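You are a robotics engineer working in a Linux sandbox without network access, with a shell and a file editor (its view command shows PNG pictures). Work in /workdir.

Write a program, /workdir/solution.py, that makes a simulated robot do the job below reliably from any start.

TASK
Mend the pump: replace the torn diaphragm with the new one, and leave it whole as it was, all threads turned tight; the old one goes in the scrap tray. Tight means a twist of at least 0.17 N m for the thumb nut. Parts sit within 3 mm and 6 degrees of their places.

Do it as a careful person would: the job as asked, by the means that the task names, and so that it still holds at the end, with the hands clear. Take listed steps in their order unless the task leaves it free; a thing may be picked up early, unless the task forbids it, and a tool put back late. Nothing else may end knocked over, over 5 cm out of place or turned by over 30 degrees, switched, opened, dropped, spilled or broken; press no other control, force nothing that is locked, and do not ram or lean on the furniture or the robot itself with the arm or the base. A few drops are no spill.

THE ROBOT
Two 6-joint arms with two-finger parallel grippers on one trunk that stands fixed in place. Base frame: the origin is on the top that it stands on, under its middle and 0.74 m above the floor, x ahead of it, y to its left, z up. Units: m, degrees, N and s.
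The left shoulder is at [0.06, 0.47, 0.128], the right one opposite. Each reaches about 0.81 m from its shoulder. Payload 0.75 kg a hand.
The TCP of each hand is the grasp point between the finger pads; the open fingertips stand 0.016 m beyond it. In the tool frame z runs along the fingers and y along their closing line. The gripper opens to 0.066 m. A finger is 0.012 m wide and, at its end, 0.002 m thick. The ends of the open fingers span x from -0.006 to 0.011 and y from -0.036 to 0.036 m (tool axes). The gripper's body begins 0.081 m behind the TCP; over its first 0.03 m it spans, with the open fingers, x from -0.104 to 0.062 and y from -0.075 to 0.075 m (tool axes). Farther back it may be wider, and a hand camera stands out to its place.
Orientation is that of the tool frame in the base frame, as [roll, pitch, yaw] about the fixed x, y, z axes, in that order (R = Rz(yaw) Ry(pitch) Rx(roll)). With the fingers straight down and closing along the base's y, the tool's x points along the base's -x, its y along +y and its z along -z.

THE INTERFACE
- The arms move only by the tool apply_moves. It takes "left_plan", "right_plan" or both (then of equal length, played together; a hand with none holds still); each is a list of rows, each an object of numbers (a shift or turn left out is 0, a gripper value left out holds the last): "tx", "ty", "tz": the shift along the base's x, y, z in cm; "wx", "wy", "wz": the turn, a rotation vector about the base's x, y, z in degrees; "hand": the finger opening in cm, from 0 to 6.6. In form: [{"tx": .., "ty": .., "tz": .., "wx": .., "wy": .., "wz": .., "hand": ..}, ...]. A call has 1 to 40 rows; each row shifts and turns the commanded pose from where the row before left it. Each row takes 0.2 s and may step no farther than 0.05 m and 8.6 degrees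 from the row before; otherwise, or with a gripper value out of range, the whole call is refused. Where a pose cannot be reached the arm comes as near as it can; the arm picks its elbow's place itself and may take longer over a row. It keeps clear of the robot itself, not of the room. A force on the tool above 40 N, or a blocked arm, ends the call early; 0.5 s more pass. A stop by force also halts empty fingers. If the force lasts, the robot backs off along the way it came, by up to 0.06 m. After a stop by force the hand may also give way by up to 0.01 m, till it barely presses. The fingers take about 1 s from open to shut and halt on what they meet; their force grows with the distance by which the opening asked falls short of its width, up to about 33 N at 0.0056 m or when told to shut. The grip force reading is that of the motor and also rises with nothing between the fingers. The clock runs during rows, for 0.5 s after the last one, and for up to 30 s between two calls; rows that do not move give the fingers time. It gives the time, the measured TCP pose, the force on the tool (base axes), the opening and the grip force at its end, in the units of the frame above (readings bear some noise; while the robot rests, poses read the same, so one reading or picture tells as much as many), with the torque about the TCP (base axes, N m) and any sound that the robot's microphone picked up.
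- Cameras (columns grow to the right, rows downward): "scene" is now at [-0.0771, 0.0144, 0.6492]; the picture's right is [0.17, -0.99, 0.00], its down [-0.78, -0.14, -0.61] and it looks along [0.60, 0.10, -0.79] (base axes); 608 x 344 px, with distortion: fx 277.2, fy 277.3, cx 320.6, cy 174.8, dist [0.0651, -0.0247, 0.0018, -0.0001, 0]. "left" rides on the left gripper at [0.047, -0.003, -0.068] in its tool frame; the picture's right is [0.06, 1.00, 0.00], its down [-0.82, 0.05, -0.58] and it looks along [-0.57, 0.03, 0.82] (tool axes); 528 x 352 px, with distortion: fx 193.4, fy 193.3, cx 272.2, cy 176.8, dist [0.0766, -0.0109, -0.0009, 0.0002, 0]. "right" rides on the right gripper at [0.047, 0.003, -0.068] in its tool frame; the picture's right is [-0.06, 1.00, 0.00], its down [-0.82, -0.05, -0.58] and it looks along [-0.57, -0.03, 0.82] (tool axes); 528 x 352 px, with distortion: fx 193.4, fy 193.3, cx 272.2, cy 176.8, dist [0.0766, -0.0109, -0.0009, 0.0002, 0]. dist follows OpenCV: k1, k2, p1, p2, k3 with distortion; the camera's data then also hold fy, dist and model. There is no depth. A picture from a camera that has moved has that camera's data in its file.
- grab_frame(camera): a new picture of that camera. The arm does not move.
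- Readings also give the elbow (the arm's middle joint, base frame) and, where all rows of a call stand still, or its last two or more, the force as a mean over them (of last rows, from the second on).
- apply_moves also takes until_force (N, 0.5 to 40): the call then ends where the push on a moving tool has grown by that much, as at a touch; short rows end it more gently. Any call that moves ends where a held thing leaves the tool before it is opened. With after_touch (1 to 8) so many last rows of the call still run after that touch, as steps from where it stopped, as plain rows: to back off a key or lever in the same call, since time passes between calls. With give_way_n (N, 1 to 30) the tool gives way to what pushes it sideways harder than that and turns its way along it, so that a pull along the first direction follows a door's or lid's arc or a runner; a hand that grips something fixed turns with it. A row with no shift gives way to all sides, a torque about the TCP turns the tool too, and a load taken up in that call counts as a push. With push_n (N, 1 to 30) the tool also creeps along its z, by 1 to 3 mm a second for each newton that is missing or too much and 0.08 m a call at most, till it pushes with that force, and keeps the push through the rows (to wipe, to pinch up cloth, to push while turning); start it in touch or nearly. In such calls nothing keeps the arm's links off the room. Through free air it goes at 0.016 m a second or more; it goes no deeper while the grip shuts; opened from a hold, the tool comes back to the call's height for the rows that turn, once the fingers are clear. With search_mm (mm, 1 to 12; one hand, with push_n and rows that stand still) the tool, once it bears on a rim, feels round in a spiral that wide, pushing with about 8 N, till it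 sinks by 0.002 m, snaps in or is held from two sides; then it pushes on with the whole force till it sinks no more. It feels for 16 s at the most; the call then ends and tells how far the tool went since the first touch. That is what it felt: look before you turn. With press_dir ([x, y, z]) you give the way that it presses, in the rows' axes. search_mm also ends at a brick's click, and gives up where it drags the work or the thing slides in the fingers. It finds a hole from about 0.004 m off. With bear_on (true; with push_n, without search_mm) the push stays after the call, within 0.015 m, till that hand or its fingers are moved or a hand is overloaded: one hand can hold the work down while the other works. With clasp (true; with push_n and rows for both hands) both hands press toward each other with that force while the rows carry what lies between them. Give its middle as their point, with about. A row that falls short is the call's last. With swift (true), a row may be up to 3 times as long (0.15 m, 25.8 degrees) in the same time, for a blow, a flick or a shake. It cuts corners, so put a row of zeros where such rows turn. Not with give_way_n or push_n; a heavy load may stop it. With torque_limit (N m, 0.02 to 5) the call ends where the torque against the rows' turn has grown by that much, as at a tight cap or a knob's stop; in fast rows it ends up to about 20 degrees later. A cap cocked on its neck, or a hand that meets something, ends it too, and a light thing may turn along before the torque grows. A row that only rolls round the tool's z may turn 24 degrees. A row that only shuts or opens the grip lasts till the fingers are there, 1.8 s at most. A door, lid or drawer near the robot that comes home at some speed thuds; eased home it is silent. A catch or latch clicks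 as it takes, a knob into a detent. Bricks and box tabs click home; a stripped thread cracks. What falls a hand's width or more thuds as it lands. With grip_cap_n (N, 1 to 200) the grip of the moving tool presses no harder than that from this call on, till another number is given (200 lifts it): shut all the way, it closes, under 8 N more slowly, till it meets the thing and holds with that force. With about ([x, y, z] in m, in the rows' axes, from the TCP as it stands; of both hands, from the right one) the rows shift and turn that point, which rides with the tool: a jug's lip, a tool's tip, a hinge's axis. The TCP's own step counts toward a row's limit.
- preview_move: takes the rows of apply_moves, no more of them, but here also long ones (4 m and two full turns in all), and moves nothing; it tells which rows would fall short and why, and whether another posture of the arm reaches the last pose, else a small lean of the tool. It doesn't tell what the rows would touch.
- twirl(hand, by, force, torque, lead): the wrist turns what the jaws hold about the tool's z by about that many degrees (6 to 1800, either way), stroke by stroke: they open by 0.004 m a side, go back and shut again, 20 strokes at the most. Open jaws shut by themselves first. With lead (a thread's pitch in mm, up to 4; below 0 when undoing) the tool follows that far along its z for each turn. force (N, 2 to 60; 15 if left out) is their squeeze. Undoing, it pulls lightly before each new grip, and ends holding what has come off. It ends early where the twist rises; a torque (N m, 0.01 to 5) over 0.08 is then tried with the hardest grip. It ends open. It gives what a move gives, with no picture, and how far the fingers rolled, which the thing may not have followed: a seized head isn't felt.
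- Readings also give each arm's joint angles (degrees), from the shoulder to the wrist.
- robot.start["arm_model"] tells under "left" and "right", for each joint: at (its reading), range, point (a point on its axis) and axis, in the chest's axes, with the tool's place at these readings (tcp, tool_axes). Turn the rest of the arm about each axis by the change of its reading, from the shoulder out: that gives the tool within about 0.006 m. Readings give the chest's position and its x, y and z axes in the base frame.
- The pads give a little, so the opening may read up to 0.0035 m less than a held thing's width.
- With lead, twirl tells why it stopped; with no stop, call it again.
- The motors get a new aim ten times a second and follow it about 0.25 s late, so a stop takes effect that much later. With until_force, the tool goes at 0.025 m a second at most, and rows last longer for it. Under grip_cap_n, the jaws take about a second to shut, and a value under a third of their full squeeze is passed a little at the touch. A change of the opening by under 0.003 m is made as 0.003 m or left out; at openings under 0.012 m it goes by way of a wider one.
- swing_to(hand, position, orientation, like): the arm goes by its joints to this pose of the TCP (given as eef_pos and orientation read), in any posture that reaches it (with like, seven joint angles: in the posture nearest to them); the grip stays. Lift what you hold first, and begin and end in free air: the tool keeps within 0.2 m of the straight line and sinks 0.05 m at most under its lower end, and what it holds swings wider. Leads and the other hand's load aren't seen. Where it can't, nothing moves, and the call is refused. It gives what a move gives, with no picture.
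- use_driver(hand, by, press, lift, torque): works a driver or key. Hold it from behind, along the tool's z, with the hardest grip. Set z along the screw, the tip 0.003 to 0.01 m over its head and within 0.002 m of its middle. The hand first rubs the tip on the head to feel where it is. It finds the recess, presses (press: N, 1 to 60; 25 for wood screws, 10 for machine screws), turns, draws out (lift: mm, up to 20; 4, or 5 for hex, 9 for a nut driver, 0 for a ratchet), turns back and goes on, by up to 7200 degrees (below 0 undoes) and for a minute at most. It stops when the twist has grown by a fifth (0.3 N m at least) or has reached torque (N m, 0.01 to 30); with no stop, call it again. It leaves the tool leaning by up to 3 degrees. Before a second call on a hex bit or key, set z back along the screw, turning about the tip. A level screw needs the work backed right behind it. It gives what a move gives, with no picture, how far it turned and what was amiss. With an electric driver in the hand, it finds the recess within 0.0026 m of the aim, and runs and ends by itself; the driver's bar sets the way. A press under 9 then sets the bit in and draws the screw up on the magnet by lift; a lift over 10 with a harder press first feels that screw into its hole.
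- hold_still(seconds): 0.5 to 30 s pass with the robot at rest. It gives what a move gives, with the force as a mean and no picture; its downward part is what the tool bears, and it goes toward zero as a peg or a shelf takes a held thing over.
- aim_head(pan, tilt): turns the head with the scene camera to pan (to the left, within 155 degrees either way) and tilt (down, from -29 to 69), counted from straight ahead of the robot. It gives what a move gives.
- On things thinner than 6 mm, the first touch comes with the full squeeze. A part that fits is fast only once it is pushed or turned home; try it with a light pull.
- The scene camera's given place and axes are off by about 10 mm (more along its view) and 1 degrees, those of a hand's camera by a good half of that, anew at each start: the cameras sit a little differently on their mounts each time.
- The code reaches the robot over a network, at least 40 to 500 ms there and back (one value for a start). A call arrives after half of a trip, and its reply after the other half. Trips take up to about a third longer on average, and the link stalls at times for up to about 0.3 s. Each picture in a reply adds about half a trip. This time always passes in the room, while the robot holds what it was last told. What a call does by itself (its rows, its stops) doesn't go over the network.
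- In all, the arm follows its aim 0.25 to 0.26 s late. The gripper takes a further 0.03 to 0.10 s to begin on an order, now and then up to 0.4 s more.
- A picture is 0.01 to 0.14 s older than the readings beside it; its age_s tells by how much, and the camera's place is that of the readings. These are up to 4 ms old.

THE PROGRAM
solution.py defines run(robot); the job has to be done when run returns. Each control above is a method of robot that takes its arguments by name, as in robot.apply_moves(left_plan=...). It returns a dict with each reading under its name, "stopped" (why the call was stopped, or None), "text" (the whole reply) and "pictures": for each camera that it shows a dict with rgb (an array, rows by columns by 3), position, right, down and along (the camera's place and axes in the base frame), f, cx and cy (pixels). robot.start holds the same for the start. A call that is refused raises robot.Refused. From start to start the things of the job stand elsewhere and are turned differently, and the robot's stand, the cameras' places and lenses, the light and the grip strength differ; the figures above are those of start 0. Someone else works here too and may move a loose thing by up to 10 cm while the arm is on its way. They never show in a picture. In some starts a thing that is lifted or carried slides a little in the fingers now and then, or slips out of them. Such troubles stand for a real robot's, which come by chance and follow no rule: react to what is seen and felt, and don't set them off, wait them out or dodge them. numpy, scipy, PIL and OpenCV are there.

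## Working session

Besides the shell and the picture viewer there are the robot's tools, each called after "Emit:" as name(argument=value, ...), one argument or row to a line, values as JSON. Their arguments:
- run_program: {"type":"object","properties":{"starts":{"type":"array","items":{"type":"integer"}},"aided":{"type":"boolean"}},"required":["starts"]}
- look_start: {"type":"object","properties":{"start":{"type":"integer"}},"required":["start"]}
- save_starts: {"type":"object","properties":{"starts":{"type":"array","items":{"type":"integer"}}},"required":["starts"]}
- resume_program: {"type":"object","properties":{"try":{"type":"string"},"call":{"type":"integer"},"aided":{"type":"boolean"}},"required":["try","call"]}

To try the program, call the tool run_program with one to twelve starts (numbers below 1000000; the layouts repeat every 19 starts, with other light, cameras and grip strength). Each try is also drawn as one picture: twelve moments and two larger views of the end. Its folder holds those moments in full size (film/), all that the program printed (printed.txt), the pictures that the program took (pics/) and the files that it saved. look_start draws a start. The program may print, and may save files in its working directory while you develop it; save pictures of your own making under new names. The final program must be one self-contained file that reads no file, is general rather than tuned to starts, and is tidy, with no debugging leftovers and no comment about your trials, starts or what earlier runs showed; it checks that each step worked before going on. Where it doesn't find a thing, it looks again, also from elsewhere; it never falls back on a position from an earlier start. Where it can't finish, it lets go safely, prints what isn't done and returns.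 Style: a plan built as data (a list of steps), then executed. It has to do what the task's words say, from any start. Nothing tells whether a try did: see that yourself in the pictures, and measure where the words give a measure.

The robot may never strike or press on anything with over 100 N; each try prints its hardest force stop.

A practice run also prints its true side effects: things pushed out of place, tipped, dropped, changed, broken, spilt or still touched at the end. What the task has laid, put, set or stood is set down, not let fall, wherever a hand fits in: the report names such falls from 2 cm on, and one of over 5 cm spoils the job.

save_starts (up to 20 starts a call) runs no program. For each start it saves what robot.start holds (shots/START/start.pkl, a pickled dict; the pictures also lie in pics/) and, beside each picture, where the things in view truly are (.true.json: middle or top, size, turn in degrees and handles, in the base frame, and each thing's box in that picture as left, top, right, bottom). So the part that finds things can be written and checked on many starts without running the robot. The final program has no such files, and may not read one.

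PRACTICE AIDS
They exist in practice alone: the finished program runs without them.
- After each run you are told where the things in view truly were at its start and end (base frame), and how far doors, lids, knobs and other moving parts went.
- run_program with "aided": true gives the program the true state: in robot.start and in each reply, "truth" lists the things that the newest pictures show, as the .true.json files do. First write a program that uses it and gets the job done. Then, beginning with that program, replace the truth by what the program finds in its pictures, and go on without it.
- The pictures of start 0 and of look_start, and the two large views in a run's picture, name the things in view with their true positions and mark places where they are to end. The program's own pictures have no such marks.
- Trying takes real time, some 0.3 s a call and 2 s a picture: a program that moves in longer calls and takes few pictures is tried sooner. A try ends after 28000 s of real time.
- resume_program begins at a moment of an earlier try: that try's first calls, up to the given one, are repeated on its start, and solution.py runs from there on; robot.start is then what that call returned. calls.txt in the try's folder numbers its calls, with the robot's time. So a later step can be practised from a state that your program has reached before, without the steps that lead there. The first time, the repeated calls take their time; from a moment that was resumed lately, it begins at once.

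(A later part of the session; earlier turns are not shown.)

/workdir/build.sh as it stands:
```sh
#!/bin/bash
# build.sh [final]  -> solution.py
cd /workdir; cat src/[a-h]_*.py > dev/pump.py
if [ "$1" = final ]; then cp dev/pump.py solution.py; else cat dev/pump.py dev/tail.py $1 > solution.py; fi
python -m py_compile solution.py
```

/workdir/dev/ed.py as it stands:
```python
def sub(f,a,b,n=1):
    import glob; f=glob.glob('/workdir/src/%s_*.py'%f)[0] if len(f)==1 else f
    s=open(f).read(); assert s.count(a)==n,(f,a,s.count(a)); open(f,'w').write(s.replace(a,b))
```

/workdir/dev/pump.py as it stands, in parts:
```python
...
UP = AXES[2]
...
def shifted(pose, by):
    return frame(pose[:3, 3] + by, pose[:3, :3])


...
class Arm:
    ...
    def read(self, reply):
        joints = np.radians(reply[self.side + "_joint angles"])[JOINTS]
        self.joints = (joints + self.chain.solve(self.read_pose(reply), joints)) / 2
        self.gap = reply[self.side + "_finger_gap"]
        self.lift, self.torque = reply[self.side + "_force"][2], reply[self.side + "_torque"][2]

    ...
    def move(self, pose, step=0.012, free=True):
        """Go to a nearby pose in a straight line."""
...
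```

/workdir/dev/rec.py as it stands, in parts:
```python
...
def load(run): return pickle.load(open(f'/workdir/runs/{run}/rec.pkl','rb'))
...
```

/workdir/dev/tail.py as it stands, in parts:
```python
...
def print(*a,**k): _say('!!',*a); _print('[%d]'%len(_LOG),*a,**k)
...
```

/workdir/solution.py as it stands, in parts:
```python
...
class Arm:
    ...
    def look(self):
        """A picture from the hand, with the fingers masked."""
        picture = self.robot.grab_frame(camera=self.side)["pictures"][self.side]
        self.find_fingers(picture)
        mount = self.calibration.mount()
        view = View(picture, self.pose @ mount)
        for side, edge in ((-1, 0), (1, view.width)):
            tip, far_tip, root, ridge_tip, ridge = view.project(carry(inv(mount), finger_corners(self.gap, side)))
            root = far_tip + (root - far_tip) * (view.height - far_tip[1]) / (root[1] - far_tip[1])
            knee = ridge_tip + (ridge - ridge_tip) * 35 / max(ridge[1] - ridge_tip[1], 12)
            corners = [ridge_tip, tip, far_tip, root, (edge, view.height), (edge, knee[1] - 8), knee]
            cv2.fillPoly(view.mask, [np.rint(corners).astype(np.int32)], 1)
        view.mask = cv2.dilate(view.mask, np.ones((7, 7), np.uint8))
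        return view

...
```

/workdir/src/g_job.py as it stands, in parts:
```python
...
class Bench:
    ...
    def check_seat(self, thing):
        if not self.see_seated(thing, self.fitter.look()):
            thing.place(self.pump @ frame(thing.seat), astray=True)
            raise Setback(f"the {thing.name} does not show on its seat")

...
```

Emit:
run_program(
  starts=[200,201,202,203,204,205,206,207,208,209,210,211],
)

```text
start 200: the program ran to its end; ended at 1388 s after 769 calls; force stops 0; side effects: none; picture: runs/042_start200/film.png
truly, at the start (base frame, m): new diaphragm middle [0.192, -0.14, 0.006], turned -63.0 degrees; valve head middle [0.152, 0.095, 0.124], turned 45.0 degrees; thumb nut middle [0.152, 0.069, 0.146], turned 45.0 degrees; thumb nut middle [0.152, 0.122, 0.146], turned 45.0 degrees; torn diaphragm middle [0.152, 0.095, 0.104], turned 45.0 degrees; mend scrap top [0.351, 0.267, 0.004], turned 18.0 degrees; scrap tray middle [0.351, 0.267, 0.015], turned 18.0 degrees
truly, at the end (base frame, m): new diaphragm middle [0.152, 0.095, 0.104], turned -135.0 degrees; valve head middle [0.152, 0.095, 0.124], turned 45.0 degrees; thumb nut middle [0.152, 0.069, 0.147], turned -15.0 degrees; thumb nut middle [0.152, 0.122, 0.147], turned -47.0 degrees; torn diaphragm middle [0.35, 0.265, 0.01], turned 18.0 degrees; mend scrap top [0.351, 0.267, 0.004], turned 18.0 degrees; scrap tray middle [0.351, 0.267, 0.015], turned 18.0 degrees
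put the head back: the head slipped out of the fingers
The pump is mended.

start 201: the program ran to its end; ended at 1409 s after 725 calls; force stops 0; side effects: none; picture: runs/042_start201/film.png
truly, at the start (base frame, m): new diaphragm middle [0.08, -0.207, 0.006], turned -69.0 degrees; valve head middle [0.117, 0.06, 0.124], turned 45.0 degrees; thumb nut middle [0.117, 0.034, 0.146], turned 45.0 degrees; thumb nut middle [0.117, 0.086, 0.146], turned 45.0 degrees; torn diaphragm middle [0.117, 0.06, 0.104], turned 45.0 degrees; mend scrap top [0.322, 0.09, 0.004], turned 35.0 degrees; scrap tray middle [0.322, 0.09, 0.015], turned 35.0 degrees
truly, at the end (base frame, m): new diaphragm middle [0.117, 0.061, 0.104], turned -135.0 degrees; valve head middle [0.116, 0.06, 0.124], turned 45.0 degrees; thumb nut middle [0.117, 0.034, 0.147], turned -14.0 degrees; thumb nut middle [0.117, 0.086, 0.147], turned -62.0 degrees; torn diaphragm middle [0.319, 0.09, 0.01], turned 35.0 degrees; mend scrap top [0.322, 0.09, 0.004], turned 35.0 degrees
The pump is mended.

start 202: the program ran to its end; ended at 1369 s after 706 calls; force stops 0; side effects: none; picture: runs/042_start202/film.png
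truly, at the start (base frame, m): new diaphragm middle [0.1, -0.087, 0.006], turned 55.0 degrees; valve head middle [0.117, 0.06, 0.124], turned 45.0 degrees; thumb nut middle [0.117, 0.034, 0.146], turned 45.0 degrees; thumb nut middle [0.117, 0.086, 0.146], turned 45.0 degrees; torn diaphragm middle [0.117, 0.06, 0.104], turned 45.0 degrees; mend scrap top [0.354, 0.168, 0.004], turned 22.0 degrees; scrap tray middle [0.354, 0.168, 0.015], turned 22.0 degrees
truly, at the end (base frame, m): new diaphragm middle [0.117, 0.06, 0.104], turned 45.0 degrees; valve head middle [0.116, 0.061, 0.124], turned 45.0 degrees; thumb nut middle [0.117, 0.034, 0.147], turned -51.0 degrees; thumb nut middle [0.117, 0.086, 0.147], turned -52.0 degrees; torn diaphragm middle [0.353, 0.167, 0.01], turned 25.0 degrees; mend scrap top [0.354, 0.168, 0.004], turned 22.0 degrees
The pump is mended.

start 203: the program ran to its end; ended at 1355 s after 790 calls; force stops 0; side effects: none; picture: runs/042_start203/film.png
truly, at the start (base frame, m): new diaphragm middle [0.121, -0.243, 0.006], turned -147.0 degrees; valve head middle [0.117, 0.06, 0.124], turned 45.0 degrees; thumb nut middle [0.117, 0.034, 0.146], turned 45.0 degrees; thumb nut middle [0.117, 0.086, 0.146], turned 45.0 degrees; torn diaphragm middle [0.117, 0.06, 0.104], turned 45.0 degrees; mend scrap top [0.191, 0.243, 0.004], turned 50.0 degrees; scrap tray middle [0.191, 0.243, 0.015], turned 50.0 degrees
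truly, at the end (base frame, m): new diaphragm middle [0.117, 0.059, 0.104], turned -135.0 degrees; valve head middle [0.116, 0.06, 0.124], turned 45.0 degrees; thumb nut middle [0.117, 0.034, 0.147], turned -12.0 degrees; thumb nut middle [0.117, 0.086, 0.147], turned -13.0 degrees; torn diaphragm middle [0.192, 0.241, 0.01], turned 52.0 degrees; mend scrap top [0.191, 0.243, 0.004], turned 50.0 degrees; scrap tray middle [0.191, 0.243, 0.015], turned 50.0 degrees
fit the new diaphragm: the new diaphragm does not go down to its seat
The pump is mended.

start 204: the program ran to its end; ended at 1354 s after 718 calls; force stops 0; side effects: none; picture: runs/042_start204/film.png
truly, at the start (base frame, m): new diaphragm middle [0.194, 0.287, 0.006], turned 51.0 degrees; valve head middle [0.131, 0.046, 0.124], turned -135.0 degrees; thumb nut middle [0.131, 0.072, 0.146], turned -135.0 degrees; thumb nut middle [0.131, 0.02, 0.146], turned -135.0 degrees; torn diaphragm middle [0.131, 0.046, 0.104], turned -135.0 degrees; mend scrap top [0.046, -0.192, 0.004], turned -158.0 degrees; repair leaflet middle [0.435, 0.112, 0.133], turned -139.0 degrees
truly, at the end (base frame, m): new diaphragm middle [0.131, 0.045, 0.104], turned 45.0 degrees; valve head middle [0.131, 0.046, 0.124], turned -135.0 degrees; thumb nut middle [0.131, 0.072, 0.147], turned -159.0 degrees; thumb nut middle [0.131, 0.02, 0.147], turned 136.0 degrees; torn diaphragm middle [0.04, -0.186, 0.01], turned 23.0 degrees; mend scrap top [0.046, -0.192, 0.004], turned -158.0 degrees
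The pump is mended.

start 205: the program ran to its end; ended at 1148 s after 697 calls; force stops 0; side effects: none; picture: runs/042_start205/film.png
truly, at the start (base frame, m): new diaphragm middle [0.112, -0.061, 0.006], turned -49.0 degrees; valve head middle [0.117, 0.06, 0.124], turned 45.0 degrees; thumb nut middle [0.117, 0.034, 0.146], turned 45.0 degrees; thumb nut middle [0.117, 0.086, 0.146], turned 45.0 degrees; torn diaphragm middle [0.117, 0.06, 0.104], turned 45.0 degrees; mend scrap top [0.363, 0.161, 0.004], turned 41.0 degrees; scrap tray middle [0.363, 0.161, 0.015], turned 41.0 degrees
truly, at the end (base frame, m): new diaphragm middle [0.117, 0.061, 0.104], turned -135.0 degrees; valve head middle [0.116, 0.06, 0.124], turned 45.0 degrees; thumb nut middle [0.117, 0.034, 0.147], turned -12.0 degrees; thumb nut middle [0.117, 0.086, 0.147], turned -56.0 degrees; torn diaphragm middle [0.363, 0.162, 0.01], turned 43.0 degrees; mend scrap top [0.363, 0.161, 0.004], turned 41.0 degrees
put the head back: the head does not lie as it did
The pump is mended.

start 206: the program ran to its end; ended at 1185 s after 720 calls; force stops 0; side effects: none; picture: runs/042_start206/film.png
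truly, at the start (base frame, m): new diaphragm middle [0.276, -0.174, 0.006], turned 122.0 degrees; valve head middle [0.09, -0.075, 0.124], turned 90.0 degrees; thumb nut middle [0.108, -0.094, 0.146], turned 90.0 degrees; thumb nut middle [0.071, -0.057, 0.146], turned 90.0 degrees; torn diaphragm middle [0.09, -0.075, 0.104], turned 90.0 degrees; mend scrap top [0.136, 0.101, 0.004], turned 91.0 degrees
truly, at the end (base frame, m): new diaphragm middle [0.09, -0.076, 0.104], turned 90.0 degrees; valve head middle [0.09, -0.075, 0.124], turned 90.0 degrees; thumb nut middle [0.108, -0.094, 0.147], turned -7.0 degrees; thumb nut middle [0.071, -0.057, 0.147], turned -44.0 degrees; torn diaphragm middle [0.142, 0.104, 0.01], turned 93.0 degrees; mend scrap top [0.136, 0.101, 0.004], turned 91.0 degrees
lay the head aside: the head did not come to rest as expected
The pump is mended.

start 207: the program ran to its end; ended at 1251 s after 777 calls; force stops 0; side effects: none; picture: runs/042_start207/film.png
truly, at the start (base frame, m): new diaphragm middle [0.159, -0.031, 0.006], turned -47.0 degrees; valve head middle [0.36, -0.075, 0.124], turned -90.0 degrees; thumb nut middle [0.341, -0.057, 0.146], turned -90.0 degrees; thumb nut middle [0.378, -0.094, 0.146], turned -90.0 degrees; torn diaphragm middle [0.36, -0.075, 0.104], turned -90.0 degrees; mend scrap top [0.254, -0.308, 0.004], turned -110.0 degrees; scrap tray middle [0.254, -0.308, 0.015], turned -110.0 degrees; spare switch box middle [0.51, 0.693, 0.016], turned -92.0 degrees; spare switch box middle [0.51, 0.759, 0.016], turned -86.0 degrees
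truly, at the end (base frame, m): new diaphragm middle [0.36, -0.074, 0.104], turned -90.0 degrees; valve head middle [0.359, -0.075, 0.124], turned -90.0 degrees; thumb nut middle [0.342, -0.057, 0.147], turned 107.0 degrees; thumb nut middle [0.379, -0.094, 0.147], turned 173.0 degrees; torn diaphragm middle [0.256, -0.307, 0.01], turned -22.0 degrees; mend scrap top [0.254, -0.308, 0.004], turned -110.0 degrees; scrap tray middle [0.254, -0.308, 0.015], turned -110.0 degrees; spare switch box middle [0.51, 0.693, 0.016], turned -92.0 degrees
take the first nut off: the first nut slipped out of the fingers
The pump is mended.

start 208: the program ran to its end; ended at 1163 s after 668 calls; force stops 0; side effects: none; picture: runs/042_start208/film.png
truly, at the start (base frame, m): new diaphragm middle [0.233, -0.119, 0.006], turned -122.0 degrees; valve head middle [0.117, 0.06, 0.124], turned 45.0 degrees; thumb nut middle [0.117, 0.034, 0.146], turned 45.0 degrees; thumb nut middle [0.117, 0.086, 0.146], turned 45.0 degrees; torn diaphragm middle [0.117, 0.06, 0.104], turned 45.0 degrees; mend scrap top [0.383, 0.136, 0.004], turned 68.0 degrees; scrap tray middle [0.383, 0.136, 0.015], turned 68.0 degrees
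truly, at the end (base frame, m): new diaphragm middle [0.116, 0.059, 0.104], turned -135.0 degrees; valve head middle [0.117, 0.06, 0.124], turned 45.0 degrees; thumb nut middle [0.117, 0.034, 0.147], turned -44.0 degrees; thumb nut middle [0.117, 0.086, 0.147], turned -37.0 degrees; torn diaphragm middle [0.381, 0.135, 0.01], turned 67.0 degrees; mend scrap top [0.383, 0.136, 0.004], turned 68.0 degrees
The pump is mended.

start 209: the program ran to its end; ended at 1181 s after 731 calls; force stops 0; side effects: none; picture: runs/042_start209/film.png
truly, at the start (base frame, m): new diaphragm middle [0.237, -0.078, 0.006], turned 163.0 degrees; valve head middle [0.152, 0.095, 0.124], turned 45.0 degrees; thumb nut middle [0.152, 0.069, 0.146], turned 45.0 degrees; thumb nut middle [0.152, 0.122, 0.146], turned 45.0 degrees; torn diaphragm middle [0.152, 0.095, 0.104], turned 45.0 degrees; mend scrap top [0.401, 0.158, 0.004], turned 76.0 degrees; scrap tray middle [0.401, 0.158, 0.015], turned 76.0 degrees
truly, at the end (base frame, m): new diaphragm middle [0.152, 0.095, 0.104], turned -135.0 degrees; valve head middle [0.153, 0.095, 0.124], turned 45.0 degrees; thumb nut middle [0.152, 0.069, 0.147], turned -17.0 degrees; thumb nut middle [0.152, 0.122, 0.147], turned -51.0 degrees; torn diaphragm middle [0.402, 0.157, 0.01], turned 75.0 degrees; mend scrap top [0.401, 0.158, 0.004], turned 76.0 degrees
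lay the head aside: the head slipped out of the fingers
put the head back: the head does not lie as it did
The pump is mended.

start 210: the program ran to its end; ended at 1099 s after 685 calls; force stops 0; side effects: none; picture: runs/042_start210/film.png
truly, at the start (base frame, m): new diaphragm middle [0.266, -0.128, 0.006], turned -29.0 degrees; valve head middle [0.152, 0.095, 0.124], turned 45.0 degrees; thumb nut middle [0.152, 0.069, 0.146], turned 45.0 degrees; thumb nut middle [0.152, 0.122, 0.146], turned 45.0 degrees; torn diaphragm middle [0.152, 0.095, 0.104], turned 45.0 degrees; mend scrap top [0.18, 0.277, 0.004], turned 15.0 degrees; scrap tray middle [0.18, 0.277, 0.015], turned 15.0 degrees
truly, at the end (base frame, m): new diaphragm middle [0.152, 0.095, 0.104], turned -135.0 degrees; valve head middle [0.152, 0.095, 0.124], turned 45.0 degrees; thumb nut middle [0.152, 0.069, 0.147], turned -10.0 degrees; thumb nut middle [0.152, 0.122, 0.147], turned -60.0 degrees; torn diaphragm middle [0.178, 0.275, 0.01], turned 16.0 degrees; mend scrap top [0.18, 0.277, 0.004], turned 15.0 degrees; scrap tray middle [0.18, 0.277, 0.015], turned 15.0 degrees
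The pump is mended.

start 211: the program ran to its end; ended at 1339 s after 688 calls; force stops 0; side effects: none; picture: runs/042_start211/film.png
truly, at the start (base frame, m): new diaphragm middle [0.284, -0.072, 0.006], turned 11.0 degrees; valve head middle [0.152, 0.095, 0.124], turned 45.0 degrees; thumb nut middle [0.152, 0.069, 0.146], turned 45.0 degrees; thumb nut middle [0.152, 0.122, 0.146], turned 45.0 degrees; torn diaphragm middle [0.152, 0.095, 0.104], turned 45.0 degrees; mend scrap top [0.365, 0.251, 0.004], turned 26.0 degrees; scrap tray middle [0.365, 0.251, 0.015], turned 26.0 degrees
truly, at the end (base frame, m): new diaphragm middle [0.152, 0.096, 0.104], turned -135.0 degrees; valve head middle [0.152, 0.096, 0.124], turned 45.0 degrees; thumb nut middle [0.152, 0.069, 0.146], turned -46.0 degrees; thumb nut middle [0.152, 0.122, 0.146], turned -63.0 degrees; torn diaphragm middle [0.366, 0.25, 0.01], turned 27.0 degrees; mend scrap top [0.365, 0.251, 0.004], turned 26.0 degrees; scrap tray middle [0.365, 0.251, 0.015], turned 26.0 degrees
put the torn diaphragm in the scrap tray: the tray has been moved
The pump is mended.
```

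```bash
cd /workdir; cp solution.py dev/final_042.py; ls runs/042_start203 runs/042_start203/pics | head -20; ls runs/042_start203/pics | wc -l; head -c 600 runs/042_start203/calls.txt; echo; grep -n grab_frame runs/042_start203/calls.txt | awk -F: '{printf "%s ", $2 $3}' | sed 's/grab_frame//g' | head -c 3000; echo; ls runs/042_start203/pics/*.png | xargs -n1 basename | tr '\n' ' '
```

```text
runs/042_start203:
calls.txt
film
film.png
pics
printed.txt
solution.py

runs/042_start203/pics:
000_left.json
000_left.png
000_right.json
000_right.png
000_scene.json
000_scene.png
002_scene.json
002_scene.png
004_scene.json
004_scene.png
006_scene.json
202
1 3.4 s aim_head
2 3.6 s grab_frame
3 5.8 s aim_head
4 6.0 s grab_frame
5 8.2 s aim_head
6 8.4 s grab_frame
7 10.5 s aim_head
8 10.8 s grab_frame
9 12.9 s aim_head
10 13.2 s grab_frame
11 14.7 s swing_to
12 18.1 s apply_moves
13 19.1 s swing_to
14 20.7 s apply_moves
15 22.9 s aim_head
16 23.1 s grab_frame
17 25.6 s aim_head
18 25.9 s grab_frame
19 27.9 s aim_head
20 28.1 s grab_frame
21 36.0 s apply_moves
22 36.3 s grab_frame
23 40.5 s apply_moves
24 40.8 s grab_frame
25 44.8 s apply_moves
26 45.1 s grab_frame
27 53.7 s apply_moves
28 55.3 s apply_moves
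29 55.5 s grab_frame
30 59.6 s apply_mov
2 3.6 s  4 6.0 s  6 8.4 s  8 10.8 s  10 13.2 s  16 23.1 s  18 25.9 s  20 28.1 s  22 36.3 s  24 40.8 s  26 45.1 s  29 55.5 s  32 61.4 s  35 69.3 s  38 77.1 s  40 82.5 s  44 96.6 s  123 249.6 s  127 258.5 s  136 271.6 s  141 281.2 s  212 423.4 s  215 434.5 s  225 448.7 s  229 456.7 s  244 476.3 s  247 483.2 s  248 483.6 s  251 491.0 s  260 503.9 s  264 512.2 s  282 536.0 s  285 543.6 s  288 547.7 s  291 553.1 s  301 567.6 s  304 577.6 s  307 582.3 s  317 595.4 s  320 600.1 s  323 607.4 s  332 620.2 s  335 634.5 s  338 639.3 s  351 656.4 s  354 661.0 s  358 668.8 s  366 679.5 s  381 699.1 s  385 703.6 s  389 708.0 s  393 712.6 s  396 715.7 s  399 719.2 s  402 722.4 s  407 728.2 s  411 732.7 s  415 737.2 s  419 741.7 s  422 744.8 s  425 748.0 s  429 752.5 s  433 759.7 s  436 763.5 s  454 787.0 s  457 792.0 s  460 799.1 s  463 803.2 s  473 816.1 s  476 820.6 s  481 831.0 s  485 836.2 s  499 854.4 s  502 858.8 s  505 865.1 s  508 870.2 s  518 883.4 s  521 888.4 s  526 897.4 s  532 905.3 s  537 911.3 s  540 915.2 s  545 926.6 s  602 1046.8 s  606 1055.8 s  609 1061.7 s  623 1080.0 s  626 1085.0 s  631 1094.9 s  637 1102.8 s  641 1107.4 s  644 1111.6 s  649 1123.0 s  711 1250.9 s  716 1262.1 s  748 1298.4 s  752 1305.6 s  789 1348.4 s  
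000_left.png 000_right.png 000_scene.png 002_scene.png 004_scene.png 006_scene.png 008_scene.png 010_scene.png 017_scene.png 019_scene.png 021_scene.png 024_left.png 026_left.png 029_left.png 033_left.png 037_left.png 041_left.png 045_scene.png 048_right.png 054_left.png 150_left.png 154_left.png 164_left.png 170_left.png 248_left.png 252_left.png 262_left.png 267_left.png 283_left.png 286_left.png 287_left.png 290_left.png 300_left.png 304_left.png 323_left.png 326_left.png 329_left.png 332_left.png 343_left.png 346_right.png 349_right.png 360_right.png 363_right.png 366_right.png 376_right.png 379_left.png 382_left.png 396_left.png 399_left.png 403_left.png 411_left.png 427_left.png 431_left.png 435_left.png 439_left.png 442_left.png 445_left.png 448_left.png 454_left.png 458_left.png 462_left.png 466_left.png 469_left.png 472_left.png 476_left.png 480_left.png 483_left.png 502_left.png 505_left.png 508_left.png 511_left.png 522_left.png 525_left.png 530_left.png 534_left.png 549_left.png 552_left.png 555_left.png 558_left.png 568_left.png 571_left.png 577_left.png 583_left.png 588_left.png 591_left.png 596_left.png 656_left.png 660_left.png 663_left.png 677_left.png 680_left.png 685_left.png 692_left.png 696_left.png 699_left.png 704_left.png 768_left.png 773_left.png 806_left.png 810_left.png 847_left.png 
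```

View /workdir/runs/042_start203/film.png

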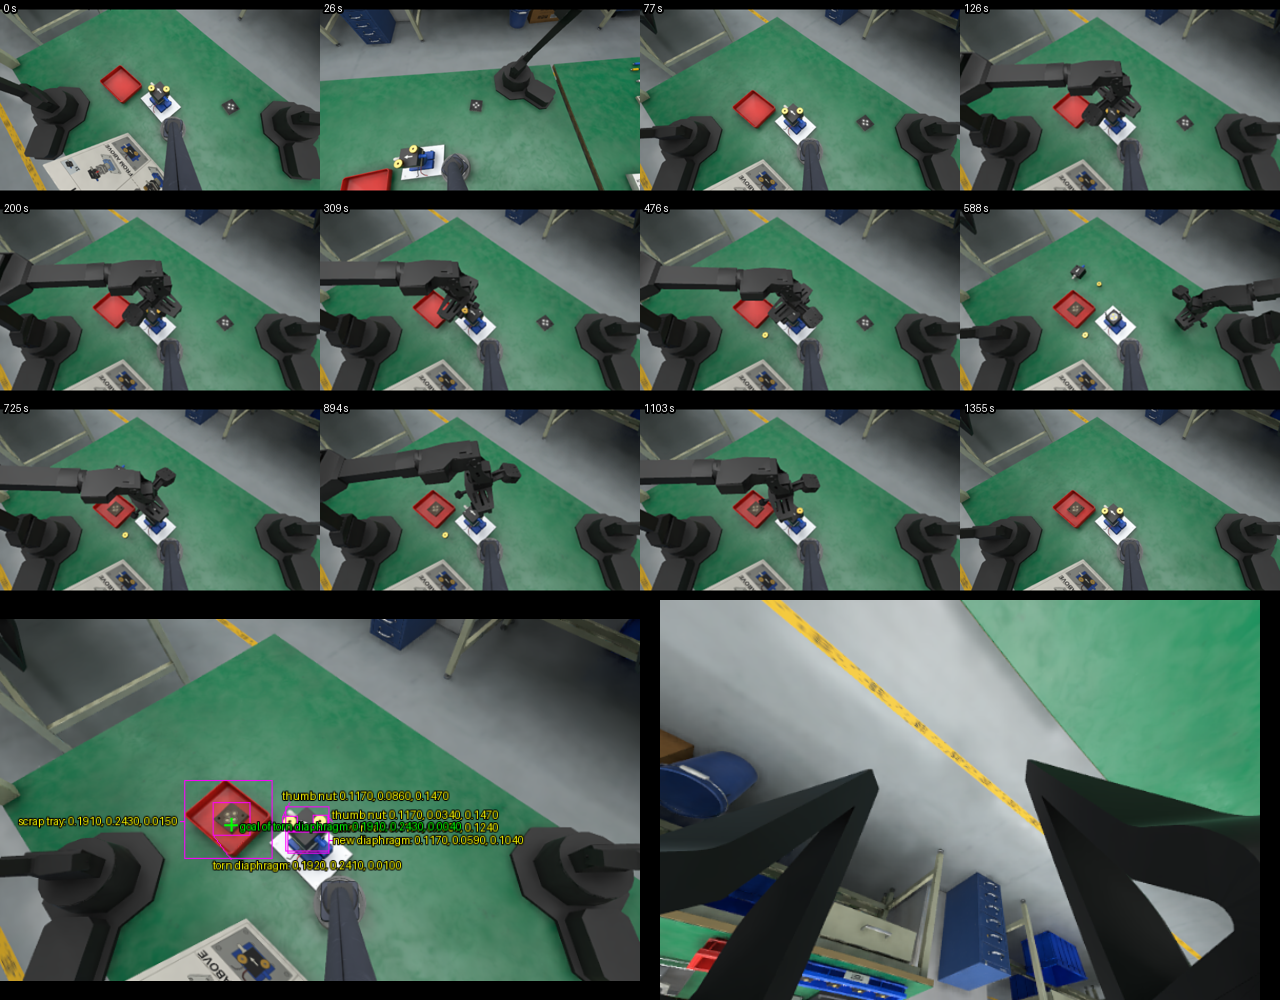

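```bash
cd /workdir; python - <<'E'
import cv2,numpy as np,json
ims=[]
for n in (411,427,445,472,476,480,483,502):
    im=cv2.imread(f'runs/042_start203/pics/{n}_left.png')[60:330,130:430]; j=json.load(open(f'runs/042_start203/pics/{n}_left.json'))
    im=cv2.resize(im,None,fx=1.3,fy=1.3,interpolation=cv2.INTER_CUBIC); cv2.putText(im,str(n),(5,20),0,.7,(0,255,255),2); ims.append(im)
cv2.imwrite('pics/v.png',np.vstack([np.hstack(ims[:4]),np.hstack(ims[4:])]))
import glob
for f in sorted(glob.glob('runs/042_start203/pics/*_left.json')):
    n=int(f.split('/')[-1][:3])
    if 399<=n<=505: j=json.load(open(f)); print(n,np.round(np.array(j['position'])*1e3,1),j['along'])
E
```

```text
399 [177.1 -19.5 122.9] [0.5315, -0.2404, -0.8123]
403 [ 88.   91.7 255. ] [0.4439, -0.3793, -0.8118]
411 [ 87.2  91.4 235.2] [0.4437, -0.3732, -0.8147]
427 [ 87.   91.2 219. ] [0.4426, -0.3855, -0.8097]
431 [ 86.2  91.5 218.3] [0.447, -0.388, -0.806]
435 [ 87.4  92.6 218.4] [0.4459, -0.3935, -0.804]
439 [ 85.6  94.4 217.7] [0.4525, -0.4039, -0.795]
442 [ 83.7  93.2 215.5] [0.4651, -0.4079, -0.7856]
445 [ 79.2  98.3 211.4] [0.5115, -0.469, -0.72]
448 [ 80.2  97.7 211.5] [0.5072, -0.4672, -0.7242]
454 [ 80.8  98.8 210. ] [0.508, -0.4695, -0.7221]
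458 [ 81.7  99.  212.7] [0.4966, -0.4578, -0.7375]
462 [ 81.7  98.5 212.8] [0.4954, -0.4508, -0.7426]
466 [ 80.3  96.8 212.6] [0.4979, -0.4453, -0.7441]
469 [ 81.   95.1 212.5] [0.5009, -0.4401, -0.7452]
472 [ 81.9  94.4 213.1] [0.4948, -0.4343, -0.7527]
476 [ 82.3  95.  212.8] [0.4917, -0.4374, -0.753]
480 [ 81.2  95.1 247.2] [0.4993, -0.4334, -0.7502]
483 [ 82.   96.  230.3] [0.4977, -0.4331, -0.7515]
502 [ 82.3  95.4 176.3] [0.4877, -0.4419, -0.753]
505 [ 83.5  95.4 252. ] [0.4913, -0.4388, -0.7524]
```

View /workdir/pics/v.png

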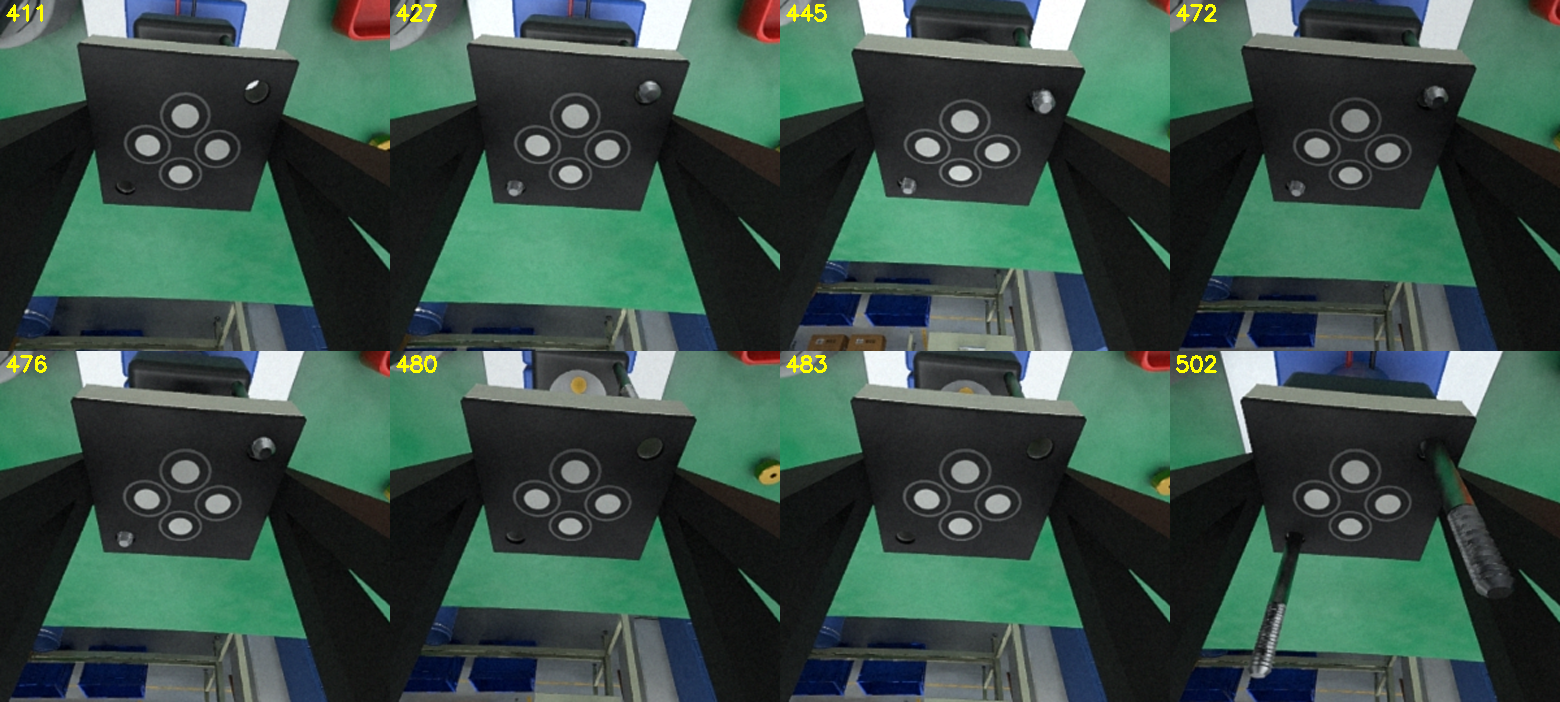

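```bash
cd /workdir; python - <<'E'
import re,glob,collections
C=collections.Counter()
for f in sorted(glob.glob('runs/0[34]*/trace.txt')):
    T=open(f).read()
    for m in re.finditer(r'> fit ([^\n]*)\n(.*?)(?=> check_seat|!!|STEP)',T,re.S):
        L=re.findall(r'lower \[([^\]]*)\] F\[([^\]]*)\]\n(?:[^\n]*fit#[^\n]*\n)* *\d+ +grip[^\n]*world \[([^\]]*)\] y\S+ l(\S+)',m.group(2))
        if L: C[m.group(1).split()[-1],len(L)]+=1
        if len(L)>1: print(f[5:-10],m.group(1),[(float(w.split()[2]),float(l),float(F.split()[2])) for a,F,w,l in L])
print(sorted(C.items()))
E
python - <<'E'
import glob,json,numpy as np
for f in sorted(glob.glob('/workdir/runs/042_start206/pics/*_right.json')):
    n=int(f.split('/')[-1][:3])
    if 240<=n<=345: j=json.load(open(f)); print(n,np.round(np.array(j['position'])*1e3,1),j['along'])
E
```

```text
030_start1 second nut [(155.0, 0.4, 10.5), (143.3, 1.1, 11.3)]
031_start11 head [(134.0, 0.6, 14.0), (133.6, 0.4, 13.2), (133.6, 0.8, 16.5), (109.3, 0.8, 14.7)]
031_start16 new diaphragm [(135.3, 0.1, 12.6), (135.0, 0.9, 9.1), (99.0, 0.2, 17.7)]
031_start16 head [(135.1, 0.1, 17.7), (110.8, 0.2, 14.2)]
031_start17 new diaphragm [(134.3, 0.1, 14.9), (98.3, 0.2, 11.0)]
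031_start18 new diaphragm [(134.1, 0.9, 10.2), (133.1, 4.9, 11.0), (97.9, 0.0, 15.4)]
031_start18 head [(133.9, 0.3, 12.7), (109.3, 0.1, 14.0)]
031_start2 new diaphragm [(133.5, 0.3, 9.4), (97.6, 0.1, 13.1)]
031_start23 head [(134.3, 0.4, 14.4), (134.7, 0.5, 17.0), (134.2, 0.3, 16.1), (110.1, 0.5, 13.2)]
031_start3 new diaphragm [(135.4, 0.2, 9.3), (98.7, 0.1, 15.2)]
031_start3 head [(149.8, 0.9, 14.4), (134.9, 0.4, 12.9), (134.8, 0.5, 11.3), (134.9, 0.1, 10.5), (135.2, 0.6, 8.5), (110.1, 0.4, 12.0)]
031_start5 new diaphragm [(133.4, 3.9, 10.5), (98.0, 0.4, 17.4)]
031_start7 new diaphragm [(135.2, 0.2, 12.2), (98.8, 0.2, 10.4)]
032_start101 head [(134.8, 0.8, 12.8), (135.2, 0.5, 10.4), (134.9, 0.8, 10.0), (110.0, 0.8, 12.2)]
032_start108 new diaphragm [(135.1, 0.3, 14.4), (134.9, 0.3, 15.0), (135.1, 0.4, 14.5), (98.3, 0.3, 15.2)]
032_start110 new diaphragm [(135.2, 0.5, 9.1), (98.5, 0.5, 15.8)]
032_start110 head [(134.6, 0.4, 14.9), (110.0, 0.3, 11.2)]
032_start111 head [(135.2, 0.3, 10.8), (110.9, 0.3, 11.6)]
033_start100 head [(134.0, 0.6, 14.5), (109.7, 0.5, 10.9)]
039_start112 head [(133.9, 0.2, 12.5), (109.7, 0.4, 10.4)]
039_start113 head [(133.8, 0.6, 13.7), (133.6, 0.6, 14.0), (109.2, 0.4, 13.2)]
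039_start114 new diaphragm [(134.3, 0.2, 15.1), (134.2, 0.2, 13.3), (134.3, 0.2, 13.1), (134.4, 0.2, 16.4), (134.6, 0.4, 14.8), (134.5, 0.4, 9.8), (134.4, 0.3, 17.8), (134.5, 0.3, 16.6), (134.2, 0.1, 14.2), (97.8, 0.4, 15.0)]
039_start115 new diaphragm [(135.4, 0.4, 17.8), (99.1, 0.5, 21.3)]
039_start116 new diaphragm [(133.9, 0.3, 18.8), (97.3, 0.2, 16.0)]
039_start116 head [(134.0, 0.4, 9.3), (109.4, 0.4, 13.9)]
039_start121 head [(134.9, 0.4, 11.5), (135.1, 0.4, 14.9), (135.1, 0.2, 12.8), (135.1, 0.2, 15.7), (110.7, 0.2, 14.3)]
040_start124 new diaphragm [(134.9, 0.2, 12.8), (98.5, 0.1, 14.6)]
040_start124 head [(135.2, 0.5, 9.2), (134.8, 0.7, 15.8), (134.8, 0.5, 15.3), (134.7, 0.3, 14.4), (135.0, 0.7, 14.0), (134.6, 0.4, 11.0), (134.7, 0.1, 9.6), (134.6, 0.1, 14.7), (110.5, 0.4, 9.0)]
040_start125 new diaphragm [(133.8, 0.8, 18.1), (97.7, 0.4, 15.8)]
040_start126 new diaphragm [(135.0, 0.7, 16.7), (98.8, 0.4, 15.1)]
040_start127 new diaphragm [(134.6, 0.3, 14.6), (134.4, 0.3, 14.9), (134.2, 0.4, 9.0), (98.2, 0.4, 15.8)]
040_start129 head [(134.4, 0.4, 10.1), (134.2, 0.4, 12.7), (134.2, 0.4, 13.7), (134.1, 0.7, 13.1), (109.9, 0.6, 12.5)]
040_start130 head [(135.2, 0.0, 15.6), (135.2, 0.2, 18.3), (134.9, 0.2, 18.0), (135.1, 0.2, 13.2), (134.9, 0.2, 16.1), (135.0, 0.2, 12.2), (135.1, 0.2, 13.2), (135.2, 0.2, 13.2), (135.2, 0.1, 12.6), (134.9, 0.1, 9.6), (135.1, 0.6, 13.7), (110.4, 0.2, 12.4)]
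040_start131 head [(134.3, 0.9, 12.4), (134.1, 0.5, 4.8), (109.7, 0.3, 11.8)]
040_start132 head [(132.8, 2.3, 9.5), (109.3, 0.7, 13.9)]
041_start118 new diaphragm [(134.4, 0.7, 15.0), (98.3, 0.3, 12.1)]
041_start128 new diaphragm [(133.2, 1.6, 9.2), (97.7, 0.6, 13.2)]
041_start134 new diaphragm [(135.2, 0.1, 13.4), (99.0, 0.2, 11.8)]
041_start135 new diaphragm [(132.3, 4.5, 9.4), (97.8, 0.3, 11.1)]
041_start138 new diaphragm [(134.8, 0.5, 15.5), (98.4, 0.4, 11.9)]
041_start138 head [(134.4, 0.8, 15.5), (110.2, 0.6, 11.4)]
041_start140 new diaphragm [(134.6, 0.8, 9.8), (134.2, 1.4, 12.4), (98.8, 0.2, 11.6)]
041_start141 new diaphragm [(133.6, 3.9, 9.9), (98.7, 0.2, 15.0)]
041_start142 head [(134.2, 0.3, 11.4), (109.7, 0.6, 10.9)]
[(('diaphragm', 1), 37), (('diaphragm', 2), 17), (('diaphragm', 3), 3), (('diaphragm', 4), 2), (('diaphragm', 10), 1), (('head', 1), 49), (('head', 2), 10), (('head', 3), 2), (('head', 4), 3), (('head', 5), 2), (('head', 6), 1), (('head', 9), 1), (('head', 12), 1), (('nut', 1), 119), (('nut', 2), 1)]
240 [ 261.9 -337.4  135.1] [0.4801, 0.3018, -0.8236]
250 [ 258.9 -338.   141. ] [0.5399, 0.3255, -0.7762]
256 [  91.2 -127.   259.3] [-0.0388, 0.5689, -0.8215]
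269 [  91.9 -128.6  208.1] [-0.0329, 0.5734, -0.8186]
273 [  92.2 -128.7  267.5] [-0.0445, 0.5709, -0.8199]
274 [  92.2 -128.7  267.6] [-0.0444, 0.5711, -0.8197]
277 [ 369.9 -189.2  144. ] [0.4662, 0.3103, -0.8285]
284 [ 371.2 -188.5  140.7] [0.4829, 0.3187, -0.8156]
294 [ 368.9 -189.8  161.8] [0.5133, 0.3384, -0.7887]
298 [  91.3 -127.6  260.9] [-0.049, 0.5805, -0.8129]
324 [  91.1 -129.1  187.1] [-0.0326, 0.5756, -0.8171]
328 [  91.  -128.3  256.8] [-0.0421, 0.5808, -0.813]
331 [246.9 -39.6 134.5] [0.245, 0.5123, -0.8231]
339 [248.  -36.5 137.8] [0.241, 0.5072, -0.8274]
```

```bash
cd /workdir; python - <<'E'
import sys; sys.path.insert(0,'dev')
from ed import sub
sub('g','''        arm.move(shifted(arm.pose, UP * 0.035))
        self.check_seat(nut)

    # ---- when''','''        arm.move(shifted(arm.pose, UP * 0.035))
        self.check_seat(nut)
        print(f"The {nut.name} is tight at {best:.2f} N m.")

    # ---- when''')
E
./build.sh
```

```text
(no output)
```

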